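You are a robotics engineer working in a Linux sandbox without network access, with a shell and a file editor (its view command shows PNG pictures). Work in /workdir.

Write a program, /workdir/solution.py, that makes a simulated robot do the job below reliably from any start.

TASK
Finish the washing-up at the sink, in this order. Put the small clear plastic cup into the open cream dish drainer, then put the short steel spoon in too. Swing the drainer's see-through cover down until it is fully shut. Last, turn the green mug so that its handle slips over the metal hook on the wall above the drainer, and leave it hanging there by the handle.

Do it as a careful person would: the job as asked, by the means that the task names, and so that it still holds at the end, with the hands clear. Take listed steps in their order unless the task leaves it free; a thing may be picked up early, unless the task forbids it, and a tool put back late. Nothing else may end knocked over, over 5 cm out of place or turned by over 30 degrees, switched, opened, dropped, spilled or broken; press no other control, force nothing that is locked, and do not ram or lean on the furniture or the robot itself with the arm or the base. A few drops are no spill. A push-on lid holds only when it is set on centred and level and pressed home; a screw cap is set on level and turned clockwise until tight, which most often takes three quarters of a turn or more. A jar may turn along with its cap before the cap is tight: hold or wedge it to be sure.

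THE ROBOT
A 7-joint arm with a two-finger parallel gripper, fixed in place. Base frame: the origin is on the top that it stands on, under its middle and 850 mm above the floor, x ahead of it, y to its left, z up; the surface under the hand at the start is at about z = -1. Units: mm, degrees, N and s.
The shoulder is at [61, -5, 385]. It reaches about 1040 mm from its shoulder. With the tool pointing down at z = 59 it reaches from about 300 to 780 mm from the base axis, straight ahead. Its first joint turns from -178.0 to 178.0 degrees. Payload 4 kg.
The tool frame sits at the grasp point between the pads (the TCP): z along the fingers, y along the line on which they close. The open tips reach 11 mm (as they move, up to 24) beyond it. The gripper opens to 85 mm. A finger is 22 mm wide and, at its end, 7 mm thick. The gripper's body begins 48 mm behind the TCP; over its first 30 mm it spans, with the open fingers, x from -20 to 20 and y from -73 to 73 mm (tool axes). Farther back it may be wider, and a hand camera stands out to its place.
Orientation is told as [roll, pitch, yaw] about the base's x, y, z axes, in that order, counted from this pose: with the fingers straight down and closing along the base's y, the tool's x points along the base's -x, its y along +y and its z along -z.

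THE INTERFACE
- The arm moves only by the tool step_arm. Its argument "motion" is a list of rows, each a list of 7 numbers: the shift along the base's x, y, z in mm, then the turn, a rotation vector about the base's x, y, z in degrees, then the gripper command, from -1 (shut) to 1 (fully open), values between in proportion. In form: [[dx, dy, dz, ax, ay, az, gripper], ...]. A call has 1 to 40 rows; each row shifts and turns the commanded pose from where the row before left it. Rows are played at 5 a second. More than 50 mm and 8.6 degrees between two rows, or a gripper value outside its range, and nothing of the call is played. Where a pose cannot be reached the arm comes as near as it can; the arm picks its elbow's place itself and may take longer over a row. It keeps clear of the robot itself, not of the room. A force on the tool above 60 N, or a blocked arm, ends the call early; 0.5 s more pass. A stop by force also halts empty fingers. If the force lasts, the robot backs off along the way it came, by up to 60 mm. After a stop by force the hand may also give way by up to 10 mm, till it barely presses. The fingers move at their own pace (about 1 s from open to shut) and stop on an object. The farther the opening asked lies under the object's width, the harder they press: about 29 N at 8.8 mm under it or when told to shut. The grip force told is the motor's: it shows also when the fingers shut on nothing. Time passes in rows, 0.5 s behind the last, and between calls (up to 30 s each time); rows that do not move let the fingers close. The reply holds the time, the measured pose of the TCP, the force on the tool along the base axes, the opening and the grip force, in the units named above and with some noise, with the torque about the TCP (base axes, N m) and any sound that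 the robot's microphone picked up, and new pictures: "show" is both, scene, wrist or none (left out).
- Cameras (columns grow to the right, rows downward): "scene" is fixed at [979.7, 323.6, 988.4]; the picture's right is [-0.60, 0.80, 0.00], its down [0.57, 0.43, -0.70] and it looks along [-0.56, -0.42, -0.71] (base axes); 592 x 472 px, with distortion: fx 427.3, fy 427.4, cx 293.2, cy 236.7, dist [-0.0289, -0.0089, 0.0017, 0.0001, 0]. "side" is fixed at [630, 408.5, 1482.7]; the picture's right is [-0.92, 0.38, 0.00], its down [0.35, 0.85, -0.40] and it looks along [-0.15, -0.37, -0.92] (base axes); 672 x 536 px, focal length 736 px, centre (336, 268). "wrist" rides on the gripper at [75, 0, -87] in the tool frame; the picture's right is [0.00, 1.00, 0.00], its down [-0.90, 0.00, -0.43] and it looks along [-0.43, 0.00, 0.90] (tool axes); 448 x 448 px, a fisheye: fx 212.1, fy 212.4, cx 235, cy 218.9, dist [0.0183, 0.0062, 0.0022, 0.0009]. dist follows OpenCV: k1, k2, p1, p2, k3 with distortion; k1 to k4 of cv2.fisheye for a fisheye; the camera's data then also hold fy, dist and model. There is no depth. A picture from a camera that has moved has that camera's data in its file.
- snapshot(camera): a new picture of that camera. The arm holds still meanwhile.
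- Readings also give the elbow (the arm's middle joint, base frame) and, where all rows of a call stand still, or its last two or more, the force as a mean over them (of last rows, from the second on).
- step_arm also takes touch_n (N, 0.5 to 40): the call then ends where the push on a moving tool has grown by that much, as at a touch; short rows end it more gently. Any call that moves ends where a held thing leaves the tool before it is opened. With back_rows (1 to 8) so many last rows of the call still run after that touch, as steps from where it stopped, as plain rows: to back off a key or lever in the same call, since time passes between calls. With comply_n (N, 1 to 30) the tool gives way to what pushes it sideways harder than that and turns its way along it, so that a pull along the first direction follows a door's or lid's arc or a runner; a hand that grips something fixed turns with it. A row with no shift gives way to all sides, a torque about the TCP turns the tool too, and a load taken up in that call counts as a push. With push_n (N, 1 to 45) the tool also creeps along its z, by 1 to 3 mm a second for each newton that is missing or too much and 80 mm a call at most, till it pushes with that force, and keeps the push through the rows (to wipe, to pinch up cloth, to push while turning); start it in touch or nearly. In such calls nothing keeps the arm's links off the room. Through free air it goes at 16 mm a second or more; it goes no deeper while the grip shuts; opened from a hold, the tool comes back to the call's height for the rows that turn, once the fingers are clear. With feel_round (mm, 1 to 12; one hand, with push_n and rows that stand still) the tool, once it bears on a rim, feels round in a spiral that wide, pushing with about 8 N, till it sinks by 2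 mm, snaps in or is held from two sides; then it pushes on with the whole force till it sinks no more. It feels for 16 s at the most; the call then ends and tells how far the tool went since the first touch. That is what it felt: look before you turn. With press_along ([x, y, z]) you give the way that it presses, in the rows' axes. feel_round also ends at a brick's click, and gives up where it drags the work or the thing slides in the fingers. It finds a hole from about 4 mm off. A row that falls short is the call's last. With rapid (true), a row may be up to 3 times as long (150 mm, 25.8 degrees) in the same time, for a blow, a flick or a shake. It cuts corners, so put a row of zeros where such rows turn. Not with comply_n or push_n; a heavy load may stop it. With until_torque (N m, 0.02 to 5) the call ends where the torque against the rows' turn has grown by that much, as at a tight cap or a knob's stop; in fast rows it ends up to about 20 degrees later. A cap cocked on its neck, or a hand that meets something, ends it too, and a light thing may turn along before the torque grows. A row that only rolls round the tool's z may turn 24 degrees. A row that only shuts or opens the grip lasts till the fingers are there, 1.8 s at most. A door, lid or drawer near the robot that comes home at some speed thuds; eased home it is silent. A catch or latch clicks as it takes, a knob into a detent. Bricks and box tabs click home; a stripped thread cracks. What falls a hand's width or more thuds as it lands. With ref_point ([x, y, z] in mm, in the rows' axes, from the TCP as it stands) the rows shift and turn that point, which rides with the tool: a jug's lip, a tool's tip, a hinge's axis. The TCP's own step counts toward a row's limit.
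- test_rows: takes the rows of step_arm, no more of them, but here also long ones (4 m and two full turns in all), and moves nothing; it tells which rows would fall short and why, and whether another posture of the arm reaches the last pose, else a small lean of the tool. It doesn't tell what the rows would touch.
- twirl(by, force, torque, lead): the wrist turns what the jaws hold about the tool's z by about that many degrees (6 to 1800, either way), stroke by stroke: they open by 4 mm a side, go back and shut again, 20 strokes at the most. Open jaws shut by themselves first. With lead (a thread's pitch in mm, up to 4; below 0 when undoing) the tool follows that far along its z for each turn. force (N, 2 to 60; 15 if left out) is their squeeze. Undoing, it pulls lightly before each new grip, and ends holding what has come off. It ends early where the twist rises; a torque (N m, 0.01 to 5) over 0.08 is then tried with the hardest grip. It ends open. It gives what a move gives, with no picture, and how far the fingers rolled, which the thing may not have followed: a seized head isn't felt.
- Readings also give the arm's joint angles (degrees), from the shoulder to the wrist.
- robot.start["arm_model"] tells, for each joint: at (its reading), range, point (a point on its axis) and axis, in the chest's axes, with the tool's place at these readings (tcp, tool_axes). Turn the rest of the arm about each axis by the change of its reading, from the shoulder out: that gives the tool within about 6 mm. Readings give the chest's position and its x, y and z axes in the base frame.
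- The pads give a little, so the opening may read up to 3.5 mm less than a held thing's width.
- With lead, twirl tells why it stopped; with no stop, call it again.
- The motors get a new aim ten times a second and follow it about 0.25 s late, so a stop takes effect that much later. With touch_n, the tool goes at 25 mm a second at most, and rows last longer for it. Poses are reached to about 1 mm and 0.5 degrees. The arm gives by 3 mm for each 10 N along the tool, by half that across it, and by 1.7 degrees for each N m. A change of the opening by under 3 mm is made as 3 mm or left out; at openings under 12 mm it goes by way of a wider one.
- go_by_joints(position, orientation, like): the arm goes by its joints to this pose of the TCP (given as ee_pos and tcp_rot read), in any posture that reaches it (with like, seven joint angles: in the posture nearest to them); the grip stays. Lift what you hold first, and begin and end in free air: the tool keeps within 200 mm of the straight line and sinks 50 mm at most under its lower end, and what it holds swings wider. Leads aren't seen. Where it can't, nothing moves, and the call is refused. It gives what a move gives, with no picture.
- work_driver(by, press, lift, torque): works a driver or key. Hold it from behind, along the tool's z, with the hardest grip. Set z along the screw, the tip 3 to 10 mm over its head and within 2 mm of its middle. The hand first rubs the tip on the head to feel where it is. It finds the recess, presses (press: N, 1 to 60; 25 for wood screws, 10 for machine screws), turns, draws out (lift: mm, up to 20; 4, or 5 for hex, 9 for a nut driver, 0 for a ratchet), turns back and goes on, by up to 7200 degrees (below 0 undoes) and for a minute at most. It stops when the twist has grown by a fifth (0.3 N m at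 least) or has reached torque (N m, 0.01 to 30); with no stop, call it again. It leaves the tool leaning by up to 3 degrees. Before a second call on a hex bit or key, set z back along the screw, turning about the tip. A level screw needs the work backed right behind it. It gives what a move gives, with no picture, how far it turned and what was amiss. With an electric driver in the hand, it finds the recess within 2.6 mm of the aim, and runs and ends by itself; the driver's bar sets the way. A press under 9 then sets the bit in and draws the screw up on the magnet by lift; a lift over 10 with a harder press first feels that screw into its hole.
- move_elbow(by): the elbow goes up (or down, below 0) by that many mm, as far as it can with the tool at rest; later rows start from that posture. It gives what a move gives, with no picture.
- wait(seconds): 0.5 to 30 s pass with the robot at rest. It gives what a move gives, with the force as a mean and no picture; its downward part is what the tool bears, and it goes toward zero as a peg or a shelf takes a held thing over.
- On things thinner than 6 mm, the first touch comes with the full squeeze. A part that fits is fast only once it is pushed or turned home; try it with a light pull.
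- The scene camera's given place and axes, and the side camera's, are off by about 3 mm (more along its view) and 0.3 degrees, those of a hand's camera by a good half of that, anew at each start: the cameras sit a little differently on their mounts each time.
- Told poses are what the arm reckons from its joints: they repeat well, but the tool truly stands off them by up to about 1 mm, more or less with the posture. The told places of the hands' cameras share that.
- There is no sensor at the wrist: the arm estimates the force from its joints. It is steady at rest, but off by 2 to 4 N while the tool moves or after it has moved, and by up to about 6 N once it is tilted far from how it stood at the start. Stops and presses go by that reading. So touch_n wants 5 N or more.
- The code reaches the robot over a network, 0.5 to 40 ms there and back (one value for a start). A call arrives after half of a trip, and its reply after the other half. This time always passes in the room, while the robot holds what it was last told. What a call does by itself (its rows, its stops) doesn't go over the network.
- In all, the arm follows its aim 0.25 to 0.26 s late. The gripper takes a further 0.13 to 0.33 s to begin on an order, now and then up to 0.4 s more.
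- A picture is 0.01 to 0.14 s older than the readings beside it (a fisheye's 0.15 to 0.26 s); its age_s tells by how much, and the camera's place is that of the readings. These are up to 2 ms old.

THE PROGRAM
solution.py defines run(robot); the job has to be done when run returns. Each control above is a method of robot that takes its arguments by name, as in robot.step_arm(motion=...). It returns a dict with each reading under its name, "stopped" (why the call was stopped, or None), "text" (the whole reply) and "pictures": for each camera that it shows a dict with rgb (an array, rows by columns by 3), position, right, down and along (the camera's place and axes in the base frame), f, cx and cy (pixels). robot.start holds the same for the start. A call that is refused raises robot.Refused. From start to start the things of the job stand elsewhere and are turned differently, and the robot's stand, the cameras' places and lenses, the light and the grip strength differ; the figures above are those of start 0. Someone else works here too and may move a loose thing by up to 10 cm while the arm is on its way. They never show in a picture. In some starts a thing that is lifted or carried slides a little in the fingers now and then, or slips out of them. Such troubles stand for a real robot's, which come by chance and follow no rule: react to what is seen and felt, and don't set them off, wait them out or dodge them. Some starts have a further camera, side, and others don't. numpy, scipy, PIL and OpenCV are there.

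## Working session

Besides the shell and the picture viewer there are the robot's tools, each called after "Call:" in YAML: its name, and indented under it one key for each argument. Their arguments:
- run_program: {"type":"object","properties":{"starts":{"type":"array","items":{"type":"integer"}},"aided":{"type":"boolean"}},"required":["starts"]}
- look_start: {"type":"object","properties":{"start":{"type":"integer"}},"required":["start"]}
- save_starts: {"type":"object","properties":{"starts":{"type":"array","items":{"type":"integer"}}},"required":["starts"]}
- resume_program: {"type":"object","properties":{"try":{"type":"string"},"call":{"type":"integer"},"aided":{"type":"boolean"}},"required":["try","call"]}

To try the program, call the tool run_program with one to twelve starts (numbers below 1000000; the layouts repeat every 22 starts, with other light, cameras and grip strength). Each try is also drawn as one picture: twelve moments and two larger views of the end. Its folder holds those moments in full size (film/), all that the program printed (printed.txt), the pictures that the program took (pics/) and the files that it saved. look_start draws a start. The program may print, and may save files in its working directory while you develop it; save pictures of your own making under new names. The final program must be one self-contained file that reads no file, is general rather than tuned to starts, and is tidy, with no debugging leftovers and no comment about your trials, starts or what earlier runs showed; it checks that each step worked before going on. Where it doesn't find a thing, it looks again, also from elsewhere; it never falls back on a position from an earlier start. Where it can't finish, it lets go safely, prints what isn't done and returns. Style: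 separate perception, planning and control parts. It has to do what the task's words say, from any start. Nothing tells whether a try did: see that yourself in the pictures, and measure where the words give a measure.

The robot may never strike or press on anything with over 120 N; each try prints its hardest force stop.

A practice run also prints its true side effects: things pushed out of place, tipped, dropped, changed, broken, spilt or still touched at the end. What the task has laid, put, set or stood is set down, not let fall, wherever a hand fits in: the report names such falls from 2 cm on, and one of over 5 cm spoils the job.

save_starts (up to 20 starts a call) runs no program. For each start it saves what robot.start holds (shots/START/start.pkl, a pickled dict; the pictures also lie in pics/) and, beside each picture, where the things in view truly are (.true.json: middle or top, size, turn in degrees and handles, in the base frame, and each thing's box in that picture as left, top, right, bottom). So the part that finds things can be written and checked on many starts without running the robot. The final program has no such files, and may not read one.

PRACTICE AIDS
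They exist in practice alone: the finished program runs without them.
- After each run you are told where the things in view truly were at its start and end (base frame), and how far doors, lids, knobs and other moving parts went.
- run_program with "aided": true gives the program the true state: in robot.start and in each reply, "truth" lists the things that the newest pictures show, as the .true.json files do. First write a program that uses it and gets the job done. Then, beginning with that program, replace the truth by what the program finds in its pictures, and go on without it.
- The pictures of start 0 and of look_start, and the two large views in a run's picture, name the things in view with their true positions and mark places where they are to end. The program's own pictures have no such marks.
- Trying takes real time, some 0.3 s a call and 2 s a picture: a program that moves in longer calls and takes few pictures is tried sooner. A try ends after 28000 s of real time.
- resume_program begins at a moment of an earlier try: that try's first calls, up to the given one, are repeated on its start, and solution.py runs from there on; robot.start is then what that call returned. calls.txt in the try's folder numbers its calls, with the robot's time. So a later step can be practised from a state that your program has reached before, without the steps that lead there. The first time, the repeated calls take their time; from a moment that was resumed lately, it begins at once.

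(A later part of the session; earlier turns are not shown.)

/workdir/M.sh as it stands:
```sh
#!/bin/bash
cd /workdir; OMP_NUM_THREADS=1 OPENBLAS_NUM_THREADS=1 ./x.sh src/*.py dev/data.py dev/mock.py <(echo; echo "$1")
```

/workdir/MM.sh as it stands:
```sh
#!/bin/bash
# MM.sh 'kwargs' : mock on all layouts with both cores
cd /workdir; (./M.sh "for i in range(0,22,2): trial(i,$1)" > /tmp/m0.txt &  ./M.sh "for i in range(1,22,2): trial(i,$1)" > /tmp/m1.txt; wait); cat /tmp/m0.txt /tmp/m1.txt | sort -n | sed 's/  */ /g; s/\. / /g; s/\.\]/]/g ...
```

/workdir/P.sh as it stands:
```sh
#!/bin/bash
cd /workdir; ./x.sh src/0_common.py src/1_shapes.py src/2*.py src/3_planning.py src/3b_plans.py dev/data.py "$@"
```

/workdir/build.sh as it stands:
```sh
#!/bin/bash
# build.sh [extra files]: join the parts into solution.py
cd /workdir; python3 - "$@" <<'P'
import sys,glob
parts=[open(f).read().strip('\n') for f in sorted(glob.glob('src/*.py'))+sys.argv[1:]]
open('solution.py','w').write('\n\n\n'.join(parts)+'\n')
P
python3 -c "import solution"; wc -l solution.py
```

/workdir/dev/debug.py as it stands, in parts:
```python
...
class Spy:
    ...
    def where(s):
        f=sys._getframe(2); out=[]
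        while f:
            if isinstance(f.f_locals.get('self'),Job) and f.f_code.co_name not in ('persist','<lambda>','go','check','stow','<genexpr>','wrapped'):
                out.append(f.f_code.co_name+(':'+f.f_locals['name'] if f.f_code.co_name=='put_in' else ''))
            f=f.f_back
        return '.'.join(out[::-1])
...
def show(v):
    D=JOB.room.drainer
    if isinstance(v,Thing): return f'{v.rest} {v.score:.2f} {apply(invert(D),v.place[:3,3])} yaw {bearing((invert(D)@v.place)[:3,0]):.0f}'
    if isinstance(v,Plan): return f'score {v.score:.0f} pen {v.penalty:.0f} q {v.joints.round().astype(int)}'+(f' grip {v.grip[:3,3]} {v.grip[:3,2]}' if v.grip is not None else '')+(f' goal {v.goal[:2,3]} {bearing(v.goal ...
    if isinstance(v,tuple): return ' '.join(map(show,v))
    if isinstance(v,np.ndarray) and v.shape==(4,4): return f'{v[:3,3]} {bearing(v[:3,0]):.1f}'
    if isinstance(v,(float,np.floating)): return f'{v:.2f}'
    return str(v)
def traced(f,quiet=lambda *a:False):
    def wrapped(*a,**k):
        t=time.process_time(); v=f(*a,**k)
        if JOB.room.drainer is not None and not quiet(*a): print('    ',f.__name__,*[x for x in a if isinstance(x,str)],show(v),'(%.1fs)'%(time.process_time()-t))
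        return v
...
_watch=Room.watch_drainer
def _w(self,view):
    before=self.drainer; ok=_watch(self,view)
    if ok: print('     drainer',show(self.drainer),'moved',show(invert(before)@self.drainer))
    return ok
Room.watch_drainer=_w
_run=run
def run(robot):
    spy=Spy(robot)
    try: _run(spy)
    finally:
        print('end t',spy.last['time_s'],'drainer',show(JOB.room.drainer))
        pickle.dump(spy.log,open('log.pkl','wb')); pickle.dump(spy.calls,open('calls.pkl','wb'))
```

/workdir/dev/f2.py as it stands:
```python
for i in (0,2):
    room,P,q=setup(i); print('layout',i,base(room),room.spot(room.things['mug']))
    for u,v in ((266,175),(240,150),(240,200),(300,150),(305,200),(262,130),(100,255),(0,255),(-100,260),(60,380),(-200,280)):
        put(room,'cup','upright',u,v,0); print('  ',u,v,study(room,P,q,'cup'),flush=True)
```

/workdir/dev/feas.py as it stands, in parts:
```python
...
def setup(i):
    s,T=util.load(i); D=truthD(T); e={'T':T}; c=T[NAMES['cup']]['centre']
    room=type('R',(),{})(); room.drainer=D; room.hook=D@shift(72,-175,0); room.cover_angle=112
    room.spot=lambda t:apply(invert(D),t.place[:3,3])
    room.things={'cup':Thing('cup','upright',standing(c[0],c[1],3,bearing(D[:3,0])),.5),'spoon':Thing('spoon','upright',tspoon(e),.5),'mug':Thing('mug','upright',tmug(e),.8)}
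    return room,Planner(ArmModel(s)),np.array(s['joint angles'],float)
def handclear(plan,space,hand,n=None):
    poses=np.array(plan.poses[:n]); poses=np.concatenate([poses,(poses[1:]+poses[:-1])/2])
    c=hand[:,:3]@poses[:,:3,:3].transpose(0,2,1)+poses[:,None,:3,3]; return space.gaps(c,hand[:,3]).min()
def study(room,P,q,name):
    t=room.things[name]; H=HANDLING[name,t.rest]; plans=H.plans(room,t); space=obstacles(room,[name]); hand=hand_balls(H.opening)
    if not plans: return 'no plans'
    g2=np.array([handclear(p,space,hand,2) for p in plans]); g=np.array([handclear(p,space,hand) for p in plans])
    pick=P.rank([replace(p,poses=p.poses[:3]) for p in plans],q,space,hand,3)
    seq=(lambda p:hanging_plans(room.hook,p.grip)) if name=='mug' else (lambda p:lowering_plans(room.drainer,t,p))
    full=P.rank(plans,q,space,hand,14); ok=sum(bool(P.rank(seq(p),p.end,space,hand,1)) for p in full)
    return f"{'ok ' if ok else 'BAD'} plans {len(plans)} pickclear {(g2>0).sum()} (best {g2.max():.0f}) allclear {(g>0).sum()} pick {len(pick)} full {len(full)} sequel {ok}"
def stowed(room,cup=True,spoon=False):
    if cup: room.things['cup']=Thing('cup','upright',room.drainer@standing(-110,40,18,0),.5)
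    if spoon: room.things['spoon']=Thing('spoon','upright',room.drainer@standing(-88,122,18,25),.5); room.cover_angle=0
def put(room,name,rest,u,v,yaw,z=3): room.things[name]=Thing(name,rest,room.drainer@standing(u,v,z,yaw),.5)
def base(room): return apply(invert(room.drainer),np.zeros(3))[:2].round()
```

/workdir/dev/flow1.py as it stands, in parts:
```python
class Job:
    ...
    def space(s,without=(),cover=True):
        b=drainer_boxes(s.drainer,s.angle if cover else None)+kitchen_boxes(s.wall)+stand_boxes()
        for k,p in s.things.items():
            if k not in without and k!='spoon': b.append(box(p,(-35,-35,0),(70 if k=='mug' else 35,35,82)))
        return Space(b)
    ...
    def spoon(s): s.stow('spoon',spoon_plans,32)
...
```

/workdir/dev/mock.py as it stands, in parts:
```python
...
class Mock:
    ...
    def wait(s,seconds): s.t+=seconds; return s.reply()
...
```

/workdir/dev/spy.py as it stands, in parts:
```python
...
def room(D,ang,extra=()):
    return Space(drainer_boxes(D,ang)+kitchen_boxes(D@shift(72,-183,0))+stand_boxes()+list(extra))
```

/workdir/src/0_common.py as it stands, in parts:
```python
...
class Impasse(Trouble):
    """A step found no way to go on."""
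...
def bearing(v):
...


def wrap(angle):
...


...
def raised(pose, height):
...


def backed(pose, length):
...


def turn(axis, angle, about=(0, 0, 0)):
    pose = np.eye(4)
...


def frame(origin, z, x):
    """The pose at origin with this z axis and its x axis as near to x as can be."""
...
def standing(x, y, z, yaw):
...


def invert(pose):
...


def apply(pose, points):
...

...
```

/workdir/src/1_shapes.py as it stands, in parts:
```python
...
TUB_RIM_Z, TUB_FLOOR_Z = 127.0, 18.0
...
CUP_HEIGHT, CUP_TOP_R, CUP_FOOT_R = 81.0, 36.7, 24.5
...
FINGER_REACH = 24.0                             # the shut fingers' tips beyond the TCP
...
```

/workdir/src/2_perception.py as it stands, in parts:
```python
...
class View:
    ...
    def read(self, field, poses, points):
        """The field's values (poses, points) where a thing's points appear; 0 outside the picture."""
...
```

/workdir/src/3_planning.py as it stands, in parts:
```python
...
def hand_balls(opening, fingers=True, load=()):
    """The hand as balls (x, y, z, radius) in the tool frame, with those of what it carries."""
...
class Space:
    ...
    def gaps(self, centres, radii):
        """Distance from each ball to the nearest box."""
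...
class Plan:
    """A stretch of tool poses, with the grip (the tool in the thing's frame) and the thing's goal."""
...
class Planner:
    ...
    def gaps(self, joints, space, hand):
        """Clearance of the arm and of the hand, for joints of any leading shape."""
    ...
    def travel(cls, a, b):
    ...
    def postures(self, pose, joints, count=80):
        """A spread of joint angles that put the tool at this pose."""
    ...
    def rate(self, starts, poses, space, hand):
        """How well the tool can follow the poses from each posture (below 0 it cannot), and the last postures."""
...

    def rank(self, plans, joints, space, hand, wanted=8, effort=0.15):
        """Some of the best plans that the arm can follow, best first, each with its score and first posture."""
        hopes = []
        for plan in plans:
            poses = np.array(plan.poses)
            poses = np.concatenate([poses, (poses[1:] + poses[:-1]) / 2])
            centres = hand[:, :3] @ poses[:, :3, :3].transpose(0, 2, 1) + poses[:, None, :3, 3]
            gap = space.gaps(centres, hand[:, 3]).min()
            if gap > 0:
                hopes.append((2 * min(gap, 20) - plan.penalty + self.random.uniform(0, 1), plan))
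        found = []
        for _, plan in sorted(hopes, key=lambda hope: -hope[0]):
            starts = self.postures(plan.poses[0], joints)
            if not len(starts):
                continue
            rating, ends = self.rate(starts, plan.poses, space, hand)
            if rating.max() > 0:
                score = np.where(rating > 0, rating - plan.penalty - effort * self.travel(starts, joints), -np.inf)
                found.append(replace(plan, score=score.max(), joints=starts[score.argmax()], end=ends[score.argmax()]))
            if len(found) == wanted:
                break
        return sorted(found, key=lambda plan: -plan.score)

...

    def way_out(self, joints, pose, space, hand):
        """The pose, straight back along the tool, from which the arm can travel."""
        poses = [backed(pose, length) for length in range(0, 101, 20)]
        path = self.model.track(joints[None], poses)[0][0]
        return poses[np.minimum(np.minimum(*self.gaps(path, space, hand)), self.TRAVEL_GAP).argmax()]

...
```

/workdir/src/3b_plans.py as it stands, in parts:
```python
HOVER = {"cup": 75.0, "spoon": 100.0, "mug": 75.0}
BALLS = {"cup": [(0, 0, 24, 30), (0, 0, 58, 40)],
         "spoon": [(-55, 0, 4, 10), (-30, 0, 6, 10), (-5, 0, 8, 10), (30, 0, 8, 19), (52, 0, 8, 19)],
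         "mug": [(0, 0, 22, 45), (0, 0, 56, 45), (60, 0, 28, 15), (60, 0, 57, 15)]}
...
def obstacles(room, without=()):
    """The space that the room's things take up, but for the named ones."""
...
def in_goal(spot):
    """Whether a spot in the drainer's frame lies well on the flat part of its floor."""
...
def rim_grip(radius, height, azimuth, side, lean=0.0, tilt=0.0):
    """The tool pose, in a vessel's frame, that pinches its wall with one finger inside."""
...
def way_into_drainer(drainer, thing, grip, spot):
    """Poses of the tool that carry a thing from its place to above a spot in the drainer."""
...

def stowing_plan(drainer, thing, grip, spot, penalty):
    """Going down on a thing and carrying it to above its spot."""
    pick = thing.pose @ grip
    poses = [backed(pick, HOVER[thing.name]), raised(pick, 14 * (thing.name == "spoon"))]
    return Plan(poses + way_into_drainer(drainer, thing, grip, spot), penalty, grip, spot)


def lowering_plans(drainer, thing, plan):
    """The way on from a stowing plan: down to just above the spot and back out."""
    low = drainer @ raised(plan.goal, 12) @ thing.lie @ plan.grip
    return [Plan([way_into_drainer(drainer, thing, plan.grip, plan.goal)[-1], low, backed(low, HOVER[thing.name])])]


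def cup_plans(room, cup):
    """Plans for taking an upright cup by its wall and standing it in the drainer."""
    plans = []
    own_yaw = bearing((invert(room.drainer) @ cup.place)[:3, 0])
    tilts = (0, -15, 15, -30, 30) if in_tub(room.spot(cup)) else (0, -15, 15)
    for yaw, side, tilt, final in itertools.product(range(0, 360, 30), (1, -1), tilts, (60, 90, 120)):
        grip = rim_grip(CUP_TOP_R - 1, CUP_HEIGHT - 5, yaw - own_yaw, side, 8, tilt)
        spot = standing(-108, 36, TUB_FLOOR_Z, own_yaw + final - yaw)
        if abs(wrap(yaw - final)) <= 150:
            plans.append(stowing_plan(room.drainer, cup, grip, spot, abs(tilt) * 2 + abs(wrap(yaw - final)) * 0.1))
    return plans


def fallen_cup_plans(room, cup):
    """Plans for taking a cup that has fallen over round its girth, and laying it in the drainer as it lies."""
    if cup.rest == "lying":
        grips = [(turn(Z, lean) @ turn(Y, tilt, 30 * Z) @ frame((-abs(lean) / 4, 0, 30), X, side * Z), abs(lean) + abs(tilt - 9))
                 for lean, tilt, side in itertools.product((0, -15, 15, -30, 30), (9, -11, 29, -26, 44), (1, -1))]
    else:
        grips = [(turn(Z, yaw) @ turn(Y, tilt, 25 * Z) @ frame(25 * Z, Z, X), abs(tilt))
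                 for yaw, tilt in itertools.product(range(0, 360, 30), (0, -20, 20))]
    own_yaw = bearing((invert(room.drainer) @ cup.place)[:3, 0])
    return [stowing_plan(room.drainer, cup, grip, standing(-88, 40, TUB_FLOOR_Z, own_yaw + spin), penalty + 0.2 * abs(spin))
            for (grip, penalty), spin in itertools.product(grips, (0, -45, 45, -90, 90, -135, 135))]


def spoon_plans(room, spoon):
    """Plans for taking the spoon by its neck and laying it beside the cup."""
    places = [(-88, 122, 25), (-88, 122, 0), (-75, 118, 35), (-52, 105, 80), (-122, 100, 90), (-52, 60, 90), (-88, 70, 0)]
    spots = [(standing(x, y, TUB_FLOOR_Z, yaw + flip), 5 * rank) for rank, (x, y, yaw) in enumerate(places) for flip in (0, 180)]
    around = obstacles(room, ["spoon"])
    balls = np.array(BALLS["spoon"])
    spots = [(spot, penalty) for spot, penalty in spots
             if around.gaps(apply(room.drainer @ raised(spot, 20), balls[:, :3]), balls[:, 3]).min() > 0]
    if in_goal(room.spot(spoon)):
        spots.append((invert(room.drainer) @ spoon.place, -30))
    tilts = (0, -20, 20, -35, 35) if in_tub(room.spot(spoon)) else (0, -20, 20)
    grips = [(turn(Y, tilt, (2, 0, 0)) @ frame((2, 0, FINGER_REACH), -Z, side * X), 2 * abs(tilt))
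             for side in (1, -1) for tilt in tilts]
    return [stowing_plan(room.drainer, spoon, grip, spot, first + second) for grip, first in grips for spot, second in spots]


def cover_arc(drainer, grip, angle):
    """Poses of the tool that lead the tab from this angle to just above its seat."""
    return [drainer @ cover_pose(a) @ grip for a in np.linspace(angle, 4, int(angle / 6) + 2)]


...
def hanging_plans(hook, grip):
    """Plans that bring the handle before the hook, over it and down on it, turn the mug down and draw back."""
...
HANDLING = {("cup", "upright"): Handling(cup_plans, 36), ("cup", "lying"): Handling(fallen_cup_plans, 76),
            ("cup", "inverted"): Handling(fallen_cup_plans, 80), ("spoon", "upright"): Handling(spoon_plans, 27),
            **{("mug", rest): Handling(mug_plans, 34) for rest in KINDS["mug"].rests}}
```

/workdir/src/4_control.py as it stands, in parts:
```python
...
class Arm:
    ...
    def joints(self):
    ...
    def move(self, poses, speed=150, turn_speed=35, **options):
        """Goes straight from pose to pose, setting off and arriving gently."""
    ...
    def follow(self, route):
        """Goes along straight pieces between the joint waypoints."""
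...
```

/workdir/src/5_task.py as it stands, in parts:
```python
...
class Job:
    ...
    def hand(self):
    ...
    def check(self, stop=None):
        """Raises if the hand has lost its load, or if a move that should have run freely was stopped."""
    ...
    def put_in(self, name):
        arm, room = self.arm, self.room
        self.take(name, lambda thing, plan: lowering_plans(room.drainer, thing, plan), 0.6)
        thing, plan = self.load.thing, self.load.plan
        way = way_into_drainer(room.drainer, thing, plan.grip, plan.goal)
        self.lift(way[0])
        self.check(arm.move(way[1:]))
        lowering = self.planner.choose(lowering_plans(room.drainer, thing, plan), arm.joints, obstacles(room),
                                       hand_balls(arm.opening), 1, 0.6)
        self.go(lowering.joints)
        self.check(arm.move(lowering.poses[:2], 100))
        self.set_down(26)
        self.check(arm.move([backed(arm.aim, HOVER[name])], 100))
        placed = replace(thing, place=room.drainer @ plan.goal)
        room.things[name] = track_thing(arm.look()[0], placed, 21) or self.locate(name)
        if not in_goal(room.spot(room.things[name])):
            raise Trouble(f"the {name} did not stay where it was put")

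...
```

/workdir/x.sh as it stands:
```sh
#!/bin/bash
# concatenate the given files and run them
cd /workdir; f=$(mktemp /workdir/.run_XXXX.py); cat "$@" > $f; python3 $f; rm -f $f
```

```bash
cd /workdir && python3 - <<'E'
p='src/3_planning.py'; s=open(p).read()
a=s.index("    def rank(self"); b=s.index("    def way_out(")
s=s[:a]+'''    def hopeful(self, plans, space, hand):
        """The plans that keep the hand clear, the most promising first."""
        hopes = []
        for plan in plans:
            poses = np.array(plan.poses)
            poses = np.concatenate([poses, (poses[1:] + poses[:-1]) / 2])
            centres = hand[:, :3] @ poses[:, :3, :3].transpose(0, 2, 1) + poses[:, None, :3, 3]
            gap = space.gaps(centres, hand[:, 3]).min()
            if gap > 0:
                hopes.append((2 * min(gap, 20) - plan.penalty + self.random.uniform(0, 1), plan))
        return [plan for _, plan in sorted(hopes, key=lambda hope: -hope[0])]

    def feasible(self, plans, joints, space, hand, effort):
        """Yields the plans that the arm can follow, each with its score and its best first and last postures."""
        for plan in plans:
            starts = self.postures(plan.poses[0], joints)
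            if len(starts):
                rating, ends = self.rate(starts, plan.poses, space, hand)
                score = np.where(rating > 0, rating - plan.penalty - effort * self.travel(starts, joints), -np.inf)
                if rating.max() > 0:
                    yield replace(plan, score=score.max(), joints=starts[score.argmax()], end=ends[score.argmax()])

    @staticmethod
    def best(plans, among):
        plans = list(itertools.islice(plans, among))
        if not plans:
            raise Impasse("no clear way for the arm was found")
        return max(plans, key=lambda plan: plan.score)

    def choose(self, plans, joints, space, hand, among=8, effort=0.15):
        """The best among so many of the most promising plans that the arm can follow."""
        return self.best(self.feasible(self.hopeful(plans, space, hand), joints, space, hand, effort), among)

    def choose_with_sequel(self, plans, joints, space, hand, sequels, effort):
        """The plan that scores best together with the best of the plans that can follow it."""
        def scored_with_sequel(plans):
            for plan in plans:
                with contextlib.suppress(Impasse):
                    yield replace(plan, score=plan.score + self.choose(sequels(plan), plan.end, space, hand, 2, effort).score)

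        plans = (plan for plan in self.hopeful(plans, space, hand) if self.hopeful(sequels(plan), space, hand))
        return self.best(scored_with_sequel(self.feasible(plans, joints, space, hand, 0.15)), 10)

'''+s[b:]
open(p,'w').write(s)

p='src/3b_plans.py'; s=open(p).read()
a=s.index("def stowing_plan("); b=s.index("def lowering_plans(")
s=s[:a]+'''def stowing_plans(drainer, thing, grip, spot, penalty):
    """Going down on a thing and carrying it to above its spot; or only lifting it, to go on from there by the joints."""
    pick = thing.pose @ grip
    poses = [backed(pick, HOVER[thing.name]), raised(pick, 14 * (thing.name == "spoon"))]
    poses += way_into_drainer(drainer, thing, grip, spot)
    return [Plan(poses, penalty, grip, spot), Plan(poses[:3], penalty + 90, grip, spot)]


'''+s[b:]
s=s.replace('''        if abs(wrap(yaw - final)) <= 150:
            plans.append(stowing_plan(room.drainer, cup, grip, spot, abs(tilt) * 2 + abs(wrap(yaw - final)) * 0.1))
''','''        plans += stowing_plans(room.drainer, cup, grip, spot, abs(tilt) * 2 + abs(wrap(yaw - final)) * 0.1)
''')
s=s.replace('''    return [stowing_plan(room.drainer, cup, grip, standing(-88, 40, TUB_FLOOR_Z, own_yaw + spin), penalty + 0.2 * abs(spin))
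            for (grip, penalty), spin in itertools.product(grips, (0, -45, 45, -90, 90, -135, 135))]
''','''    spots = [(standing(-88, 40, TUB_FLOOR_Z, own_yaw + spin), 0.2 * abs(spin)) for spin in range(-135, 181, 45)]
    return all_stowing_plans(room.drainer, cup, grips, spots)
''')
s=s.replace('''    return [stowing_plan(room.drainer, spoon, grip, spot, first + second) for grip, first in grips for spot, second in spots]
''','''    return all_stowing_plans(room.drainer, spoon, grips, spots)
''')
s=s.replace('''def lowering_plans(''','''def all_stowing_plans(drainer, thing, grips, spots):
    """Stowing plans for each grip with each spot; both come with their penalties."""
    return [plan for (grip, first), (spot, second) in itertools.product(grips, spots)
            for plan in stowing_plans(drainer, thing, grip, spot, first + second)]


def lowering_plans(''')
open(p,'w').write(s)
p='src/5_task.py'; s=open(p).read()
s=s.replace("self.check(arm.move(way[1:]))","self.check(arm.move(way[1:len(plan.poses) - 2]))")
open(p,'w').write(s)
p='dev/feas.py'; s=open(p).read()
a=s.index("def study"); b=s.index("def stowed")
s=s[:a]+'''def study(room,P,q,name):
    t0=time.time(); t=room.things[name]; H=HANDLING[name,t.rest]; plans=H.plans(room,t); space=obstacles(room,[name]); hand=hand_balls(H.opening)
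    if not plans: return 'no plans'
    seq=(lambda p:hanging_plans(room.hook,p.grip)) if name=='mug' else (lambda p:lowering_plans(room.drainer,t,p))
    try:
        p=P.choose_with_sequel(plans,q,space,hand,seq,.6); return f'ok  {"direct" if len(p.poses)>3 else "joints"} score {p.score:.0f} pen {p.penalty:.0f} {time.time()-t0:.0f}s'
    except Impasse:
        dt=time.time()-t0
        g2=np.array([handclear(p,space,hand,2) for p in plans]); g=np.array([handclear(p,space,hand) for p in plans]); sq=np.array([bool(P.hopeful(seq(p),space,hand)) for p in plans])
        return f"BAD plans {len(plans)} pickclear {(g2>0).sum()} (best {g2.max():.0f}) allclear {(g>0).sum()} seqclear {sq.sum()} both {(sq&(g>0)).sum()} {dt:.0f}s"
'''+s[b:]
open(p,'w').write(s)
E
cat > dev/f3.py <<'E'
rng=np.random.default_rng(0)
for k in range(14):
    i=int(rng.integers(22)); room,P,q=setup(i)
    u,v=[(240,220),(270,170),(280,300),(200,290),(100,275),(0,275),(-100,280)][k%7]; yaw=int(rng.integers(360))
    put(room,'cup','lying',u,v,yaw); print('lying counter',i,u,v,yaw,study(room,P,q,'cup'),flush=True)
for k in range(12):
    i=int(rng.integers(22)); room,P,q=setup(i)
    u,v=int(rng.uniform(-125,110)),int(rng.uniform(-20,140)); yaw=int(rng.integers(360))
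    put(room,'cup','lying',u,v,yaw,18 if u<-20 else 51); print('lying tub',i,u,v,yaw,study(room,P,q,'cup'),flush=True)
E
export OMP_NUM_THREADS=1 OPENBLAS_NUM_THREADS=1; (./P.sh dev/feas.py dev/f2.py > /tmp/a.txt & ./P.sh dev/feas.py dev/f3.py > /tmp/b.txt; wait); cat /tmp/a.txt /tmp/b.txt
```

```text
layout 0 [-478.  168.] [266.4  47.6   3. ]
   266 175 BAD plans 432 pickclear 210 (best 49) allclear 156 seqclear 192 both 92 3s
   240 150 BAD plans 432 pickclear 144 (best 33) allclear 108 seqclear 192 both 64 2s
   240 200 ok  direct score 436 pen 30 4s
   300 150 ok  joints score 351 pen 123 3s
   305 200 ok  joints score 332 pen 123 6s
   262 130 ok  joints score 318 pen 120 2s
   100 255 ok  direct score 483 pen 36 6s
   0 255 ok  direct score 487 pen 30 6s
   -100 260 ok  direct score 482 pen 33 6s
   60 380 ok  direct score 482 pen 36 6s
   -200 280 ok  direct score 477 pen 33 6s
layout 2 [-428.  268.] [252.4  68.5   3. ]
   266 175 ok  direct score 432 pen 30 5s
   240 150 ok  direct score 403 pen 33 5s
   240 200 ok  direct score 416 pen 30 7s
   300 150 ok  direct score 432 pen 33 6s
   305 200 ok  direct score 422 pen 33 8s
   262 130 ok  direct score 434 pen 30 4s
   100 255 ok  direct score 440 pen 33 7s
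   0 255 ok  direct score 432 pen 30 7s
   -100 260 ok  direct score 431 pen 30 6s
   60 380 ok  direct score 434 pen 36 7s
   -200 280 ok  direct score 387 pen 36 4s
lying counter 18 240 220 229 ok  direct score 481 pen 35 1s
lying counter 11 270 170 97 BAD plans 800 pickclear 0 (best -9) allclear 0 seqclear 122 both 0 0s
lying counter 6 280 300 14 ok  direct score 488 pen 53 3s
lying counter 1 200 290 5 ok  direct score 472 pen 53 2s
lying counter 3 100 275 292 ok  direct score 526 pen 29 1s
lying counter 14 0 275 328 ok  direct score 483 pen 53 2s
lying counter 11 -100 280 218 ok  direct score 517 pen 35 1s
lying counter 21 240 220 262 ok  direct score 503 pen 44 2s
lying counter 13 270 170 195 BAD plans 800 pickclear 0 (best -2) allclear 0 seqclear 120 both 0 0s
lying counter 12 280 300 336 ok  direct score 515 pen 53 2s
lying counter 6 200 290 293 ok  direct score 520 pen 44 2s
lying counter 14 100 275 0 BAD plans 800 pickclear 0 (best -1) allclear 0 seqclear 122 both 0 0s
lying counter 8 0 275 308 ok  direct score 497 pen 44 1s
lying counter 12 -100 280 12 BAD plans 800 pickclear 96 (best 6) allclear 55 seqclear 122 both 12 1s
lying tub 16 -83 118 262 ok  direct score 424 pen 33 2s
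lying tub 0 -54 47 194 ok  direct score 532 pen 35 1s
lying tub 8 -95 87 10 ok  direct score 518 pen 35 1s
lying tub 11 19 41 232 ok  direct score 526 pen 20 1s
lying tub 10 105 89 358 ok  direct score 481 pen 24 2s
lying tub 20 36 42 234 ok  direct score 500 pen 20 1s
lying tub 19 44 64 48 ok  direct score 489 pen 50 1s
lying tub 8 -10 122 111 ok  direct score 466 pen 24 2s
lying tub 1 -40 71 336 ok  direct score 517 pen 15 2s
lying tub 5 14 34 115 ok  direct score 478 pen 44 1s
lying tub 16 84 16 140 ok  direct score 477 pen 59 2s
lying tub 15 -105 113 224 ok  direct score 501 pen 44 2s
```

```bash
cd /workdir && cat > dev/f4.py <<'E'
for i in (0,1,2):
    room,P,q=setup(i); put(room,'cup','upright',266,175,0); cup=room.things['cup']; space=obstacles(room,['cup']); hand=hand_balls(36); print('layout',i,base(room))
    for side,tilt in itertools.product((1,-1),(-30,-15,0,15,30)):
        low=[];pick=[]
        for final in range(0,360,30):
            grip=rim_grip(CUP_TOP_R-1,CUP_HEIGHT-5,final,side,8,tilt); pl=stowing_plans(room.drainer,cup,grip,standing(-108,36,18,0),0)[1]
            try: low.append(f'{final}:{P.choose(lowering_plans(room.drainer,cup,pl),q,space,hand,1,0).score:.0f}')
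            except Impasse: pass
            try: pick.append(f'{final}:{P.choose([pl],q,space,hand,1,0).score:.0f}')
            except Impasse: pass
        print('  ',side,tilt,'lower',*low,'| pick',*pick)
E
./P.sh dev/feas.py dev/f4.py
```

```text
layout 0 [-478.  168.]
   1 -30 lower 0:305 30:269 | pick 30:206 60:197
   1 -15 lower 30:281 | pick 60:215 90:174
   1 0 lower | pick 90:202 120:190
   1 15 lower | pick
   1 30 lower 120:290 | pick
   -1 -30 lower 30:274 | pick 30:206 60:197
   -1 -15 lower | pick 60:215 90:201 120:134
   -1 0 lower | pick 90:212 120:211
   -1 15 lower 120:265 | pick
   -1 30 lower 120:297 | pick
layout 1 [-428.  218.]
   1 -30 lower 0:305 30:256 | pick 30:210 60:197
   1 -15 lower 30:272 | pick 30:208 60:215 90:176
   1 0 lower | pick 60:206 90:210 120:190
   1 15 lower | pick 120:207
   1 30 lower 120:290 | pick 150:176
   -1 -30 lower 30:245 | pick 30:210 60:197
   -1 -15 lower | pick 30:208 60:215 90:202 120:134
   -1 0 lower | pick 60:207 90:215 120:211
   -1 15 lower 120:259 | pick 120:207
   -1 30 lower 120:297 | pick 150:177
layout 2 [-428.  268.]
   1 -30 lower 0:305 30:255 | pick 30:211 60:197
   1 -15 lower 30:285 | pick 30:209 60:215 90:177
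   1 0 lower | pick 60:208 90:208 120:190
   1 15 lower | pick 120:208
   1 30 lower 120:290 | pick 150:178
   -1 -30 lower 30:260 | pick 30:212 60:197
   -1 -15 lower | pick 30:209 60:215 90:202 120:134
   -1 0 lower | pick 60:208 90:215 120:211
   -1 15 lower 120:269 | pick 120:208
   -1 30 lower 90:226 120:297 | pick 150:178
```

```bash
cd /workdir && python3 - <<'E'
p='src/3b_plans.py'; s=open(p).read()
a=s.index("def cup_plans("); b=s.index("def cover_arc(")
s=s[:a]+'''def cup_plans(room, cup):
    """Plans for taking an upright cup by its wall and standing it at the back of the drainer, gripped from the front."""
    plans = []
    own_yaw = bearing((invert(room.drainer) @ cup.place)[:3, 0])
    endings = [(36, 120, 15, 0), (36, 30, -15, 10), (52, 90, 0, 30), (52, 120, 0, 30), (52, 60, -15, 40),
               (36, 120, 30, 60), (36, 0, -30, 60)]
    for yaw, side, (depth, final, tilt, penalty) in itertools.product(range(0, 360, 15), (1, -1), endings):
        grip = rim_grip(CUP_TOP_R - 1, CUP_HEIGHT - 5, yaw - own_yaw, side, 8, tilt)
        spot = standing(-108, depth, TUB_FLOOR_Z, own_yaw + final - yaw)
        plans += stowing_plans(room.drainer, cup, grip, spot, penalty + 0.1 * abs(wrap(yaw - final)))
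    return plans


def fallen_cup_plans(room, cup):
    """Plans for taking a cup that has fallen over round its girth, and laying it in the drainer as it lies."""
    if cup.rest == "lying":
        grips = [(turn(Z, lean) @ turn(Y, tilt, 30 * Z) @ frame((-abs(lean) / 4, 0, 30), X, side * Z), abs(lean) + abs(tilt - 9))
                 for lean, tilt, side in itertools.product((0, -15, 15, -30, 30), (9, -11, 29, -26, 44), (1, -1))]
    else:
        grips = [(turn(Z, yaw) @ turn(Y, tilt, 25 * Z) @ frame(25 * Z, Z, X), abs(tilt))
                 for yaw, tilt in itertools.product(range(0, 360, 30), (0, -20, 20))]
    own_yaw = bearing((invert(room.drainer) @ cup.place)[:3, 0])
    spots = [(standing(-88, 40, TUB_FLOOR_Z, own_yaw + spin), 0.2 * abs(spin)) for spin in range(-135, 181, 45)]
    return all_stowing_plans(room.drainer, cup, grips, spots)


def spoon_plans(room, spoon):
    """Plans for taking the spoon by its neck and laying it where the drainer's floor is free, best in front of the cup."""
    places = [(x, y, yaw, 0.3 * np.hypot(x + 88, y - 122) + 0.15 * abs(yaw - 25))
              for x, y, yaw in itertools.product((-120, -88, -56), (38, 66, 94, 122, 140), range(-65, 91, 30))]
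    spots = [(standing(x, y, TUB_FLOOR_Z, yaw + flip), penalty) for x, y, yaw, penalty in places for flip in (0, 180)]
    around = obstacles(room, ["spoon"])
    balls = np.array(BALLS["spoon"])
    spots = [(spot, penalty) for spot, penalty in spots
             if around.gaps(apply(room.drainer @ raised(spot, 20), balls[:, :3]), balls[:, 3]).min() > 0]
    if in_goal(room.spot(spoon)):
        spots.append((invert(room.drainer) @ spoon.place, -30))
    grips = [(turn(Y, tilt, (2, 0, 0)) @ frame((2, 0, FINGER_REACH), -Z, side * X), 2 * abs(tilt))
             for side in (1, -1) for tilt in (0, -20, 20, -35, 35)]
    return all_stowing_plans(room.drainer, spoon, grips, spots)


'''+s[b:]
open(p,'w').write(s)
p='dev/feas.py'; s=open(p).read()
s=s.replace("pen {p.penalty:.0f} {time","pen {p.penalty:.0f} goal {p.goal[:2,3] if p.goal is not None else 0} {bearing(p.goal[:3,0]) if p.goal is not None else 0:.0f} {time")
open(p,'w').write(s)
E
cat > dev/f5.py <<'E'
rng=np.random.default_rng(0)
for i in (0,1,2):
    room,P,q=setup(i)
    for v in (40,57): put(room,'cup','upright',-110,v,0,18); print('spoon, cup at',v,i,study(room,P,q,'spoon'),flush=True)
for k in range(8):
    i=int(rng.integers(22)); room,P,q=setup(i)
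    u,v=int(rng.uniform(-125,-45)),int(rng.uniform(-20,140)); yaw=int(rng.integers(360))
    put(room,'cup','lying',u,v,yaw,18); print('spoon, cup lying',i,u,v,yaw,study(room,P,q,'spoon'),flush=True)
for k in range(14):
    i=int(rng.integers(22)); room,P,q=setup(i); stowed(room)
    u,v,z=[(55,250,3),(140,248,3),(-15,245,3),(-30,82,18),(-40,140,18),(50,100,51),(90,380,3)][k%7]; yaw=int(rng.integers(360))
    put(room,'spoon','upright',u,v,yaw,z); print('spoon at',i,u,v,yaw,study(room,P,q,'spoon'),flush=True)
E
export OMP_NUM_THREADS=1 OPENBLAS_NUM_THREADS=1; (./P.sh dev/feas.py dev/f2.py > /tmp/a.txt & ./P.sh dev/feas.py dev/f5.py > /tmp/b.txt; wait); cat /tmp/a.txt /tmp/b.txt
```

```text
layout 0 [-478.  168.] [266.4  47.6   3. ]
   266 175 ok  direct score 528 pen 64 goal [-108.   36.] -45 5s
   240 150 ok  direct score 500 pen 10 goal [-108.   36.] 0 3s
   240 200 ok  direct score 507 pen 63 goal [-108.   36.] -30 4s
   300 150 ok  direct score 534 pen 66 goal [-108.   36.] -60 6s
   305 200 ok  direct score 532 pen 68 goal [-108.   36.] -75 6s
   262 130 ok  direct score 513 pen 64 goal [-108.   36.] -45 4s
   100 255 ok  direct score 521 pen 14 goal [-108.   36.] -45 1s
   0 255 ok  direct score 520 pen 14 goal [-108.   36.] -45 1s
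   -100 260 ok  direct score 525 pen 12 goal [-108.   36.] -15 1s
   60 380 ok  direct score 511 pen 3 goal [-108.   36.] -30 1s
   -200 280 ok  direct score 511 pen 2 goal [-108.   36.] 15 1s
layout 2 [-428.  268.] [252.4  68.5   3. ]
   266 175 ok  direct score 487 pen 12 goal [-108.   36.] -15 3s
   240 150 ok  direct score 504 pen 62 goal [-108.   36.] -15 4s
   240 200 ok  direct score 480 pen 12 goal [-108.   36.] 15 2s
   300 150 ok  direct score 529 pen 66 goal [-108.   36.] -60 6s
   305 200 ok  direct score 518 pen 64 goal [-108.   36.] -45 5s
   262 130 ok  direct score 528 pen 63 goal [-108.   36.] -30 3s
   100 255 ok  direct score 485 pen 10 goal [-108.   36.] 0 1s
   0 255 ok  direct score 484 pen 13 goal [-108.   36.] -30 1s
   -100 260 ok  direct score 482 pen 10 goal [-108.   36.] 0 1s
   60 380 ok  direct score 481 pen 12 goal [-108.   36.] -15 1s
   -200 280 ok  direct score 466 pen 14 goal [-108.   36.] 45 1s
spoon, cup at 40 0 ok  direct score 482 pen 0 goal [-88. 122.] 25 1s
spoon, cup at 57 0 ok  direct score 480 pen 14 goal [-88. 140.] -35 1s
spoon, cup at 40 1 ok  direct score 460 pen 14 goal [-88. 140.] -35 1s
spoon, cup at 57 1 ok  direct score 452 pen 14 goal [-88. 140.] -35 1s
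spoon, cup at 40 2 ok  direct score 482 pen 0 goal [-88. 122.] 25 1s
spoon, cup at 57 2 ok  direct score 473 pen 14 goal [-88. 140.] -35 1s
spoon, cup lying 18 -103 -13 229 ok  direct score 465 pen 0 goal [-88. 122.] 25 2s
spoon, cup lying 1 -59 126 5 BAD plans 400 pickclear 200 (best 12) allclear 120 seqclear 6 both 0 0s
spoon, cup lying 11 -66 66 218 BAD plans 140 pickclear 70 (best 12) allclear 59 seqclear 0 both 0 0s
spoon, cup lying 12 -59 -19 336 ok  direct score 497 pen 0 goal [-88. 122.] 25 2s
spoon, cup lying 8 -122 96 308 ok  direct score 485 pen 57 goal [-56.  94.] 55 1s
spoon, cup lying 18 -55 66 63 BAD plans 340 pickclear 170 (best 12) allclear 143 seqclear 0 both 0 0s
spoon, cup lying 1 -91 -15 107 ok  direct score 471 pen 0 goal [-88. 122.] 25 2s
spoon, cup lying 0 -71 83 44 BAD plans 80 pickclear 40 (best 12) allclear 32 seqclear 0 both 0 0s
spoon at 5 55 250 221 BAD plans 500 pickclear 100 (best 9) allclear 78 seqclear 62 both 4 1s
spoon at 16 140 248 138 BAD plans 500 pickclear 100 (best 11) allclear 87 seqclear 62 both 4 1s
spoon at 10 -15 245 358 BAD plans 500 pickclear 0 (best -22) allclear 0 seqclear 62 both 0 0s
spoon at 17 -30 82 353 ok  direct score 512 pen -30 goal [-30.  82.] -7 3s
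spoon at 8 -40 140 246 ok  direct score 568 pen -30 goal [-40. 140.] -114 1s
spoon at 20 50 100 234 ok  direct score 464 pen 40 goal [-88. 122.] -155 3s
spoon at 18 90 380 247 ok  direct score 457 pen 14 goal [-88. 122.] 115 2s
spoon at 15 55 250 140 BAD plans 500 pickclear 100 (best 11) allclear 87 seqclear 62 both 4 1s
spoon at 19 140 248 48 ok  direct score 403 pen 44 goal [-88. 122.] -5 1s
spoon at 12 -15 245 259 ok  direct score 483 pen 40 goal [-88. 122.] -155 1s
spoon at 18 -30 82 189 ok  direct score 517 pen -30 goal [-30.  82.] -171 4s
spoon at 8 -40 140 111 ok  direct score 569 pen -30 goal [-40. 140.] 111 1s
spoon at 9 50 100 174 ok  direct score 368 pen 44 goal [-88. 122.] -5 3s
spoon at 15 90 380 320 ok  direct score 458 pen 0 goal [-88. 122.] -155 1s
```

```bash
cd /workdir && sed -i 's/for side in (1, -1) for tilt in (0, -20, 20, -35, 35)\]/for side in (1, -1) for tilt in (0, -15, 15, -25, 25, -35, 35)]/' src/3b_plans.py && python3 - <<'E'
p='dev/debug.py'; s=open(p).read()
s=s.replace("""    before=self.drainer; ok=_watch(self,view)
    if ok: print('     drainer',show(self.drainer),'moved',show(invert(before)@self.drainer))
""","""    before=self.drainer; ok=_watch(self,view)
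    if ok is not before: print('     drainer',show(self.drainer),'moved',show(invert(before)@self.drainer))
""")
a=s.index("_run=run")
s=s[:a]+'''_run=run
WRAP=lambda robot:robot
def run(robot):
    spy=Spy(WRAP(robot))
    try:
        with open('debug.txt','w',buffering=1) as f, contextlib.redirect_stdout(f):
            try: _run(spy)
            except Exception: traceback.print_exc(file=f)
            print('end t',spy.last['time_s'],'drainer',show(JOB.room.drainer))
    finally:
        for l in open('debug.txt'):
            if not l.startswith(('#','   ')): print(l.rstrip()[:110])
        pickle.dump(spy.log,open('log.pkl','wb')); pickle.dump(spy.calls,open('calls.pkl','wb'))
'''
s=s.replace("if JOB.room.drainer is not None and not quiet(*a)","if JOB.room.drainer is not None and not quiet(*a) and 'scored_with_sequel' not in [x.name for x in traceback.extract_stack()]")
s=s.replace("f'score {v.score:.0f} pen","f'n{len(v.poses)} score {v.score:.0f} pen")
open(p,'w').write(s)
E
cat > dev/inject.py <<'E'
class Inject:
    """lets the cup and the spoon fall once, at a random point of their way"""
    def __init__(s,robot):
        s._r=robot; s.start=robot.start; s.Refused=robot.Refused; s.done=set()
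        s.rng=np.random.default_rng(int(robot.start['pictures']['scene']['rgb'].sum()))
    def __getattr__(s,n): return getattr(s._r,n)
    def step_arm(s,motion,**k):
        L=JOB.load
        if L and L.lifted is not None and L.thing.name in ('cup','spoon') and L.thing.name not in s.done and len(motion)>8:
            s.done.add(L.thing.name); n=int(s.rng.integers(1,len(motion)))
            r=s._r.step_arm(motion=motion[:n])
            if r['stopped']: return r
            print('INJECT',L.thing.name,'at',apply(invert(JOB.room.drainer),r['ee_pos']))
            s._r.step_arm(motion=[[0]*6+[-0.4]]); s._r.wait(seconds=0.5); r=dict(s._r.step_arm(motion=[[0]*6+[-1]])); r['stopped']='stopped: injected'
            return r
        return s._r.step_arm(motion=motion,**k)
WRAP=Inject
E
./build.sh dev/debug.py dev/inject.py && ./MM.sh 'seed=4,move=0.5'
```

```text
1678 solution.py
clean: 22
```

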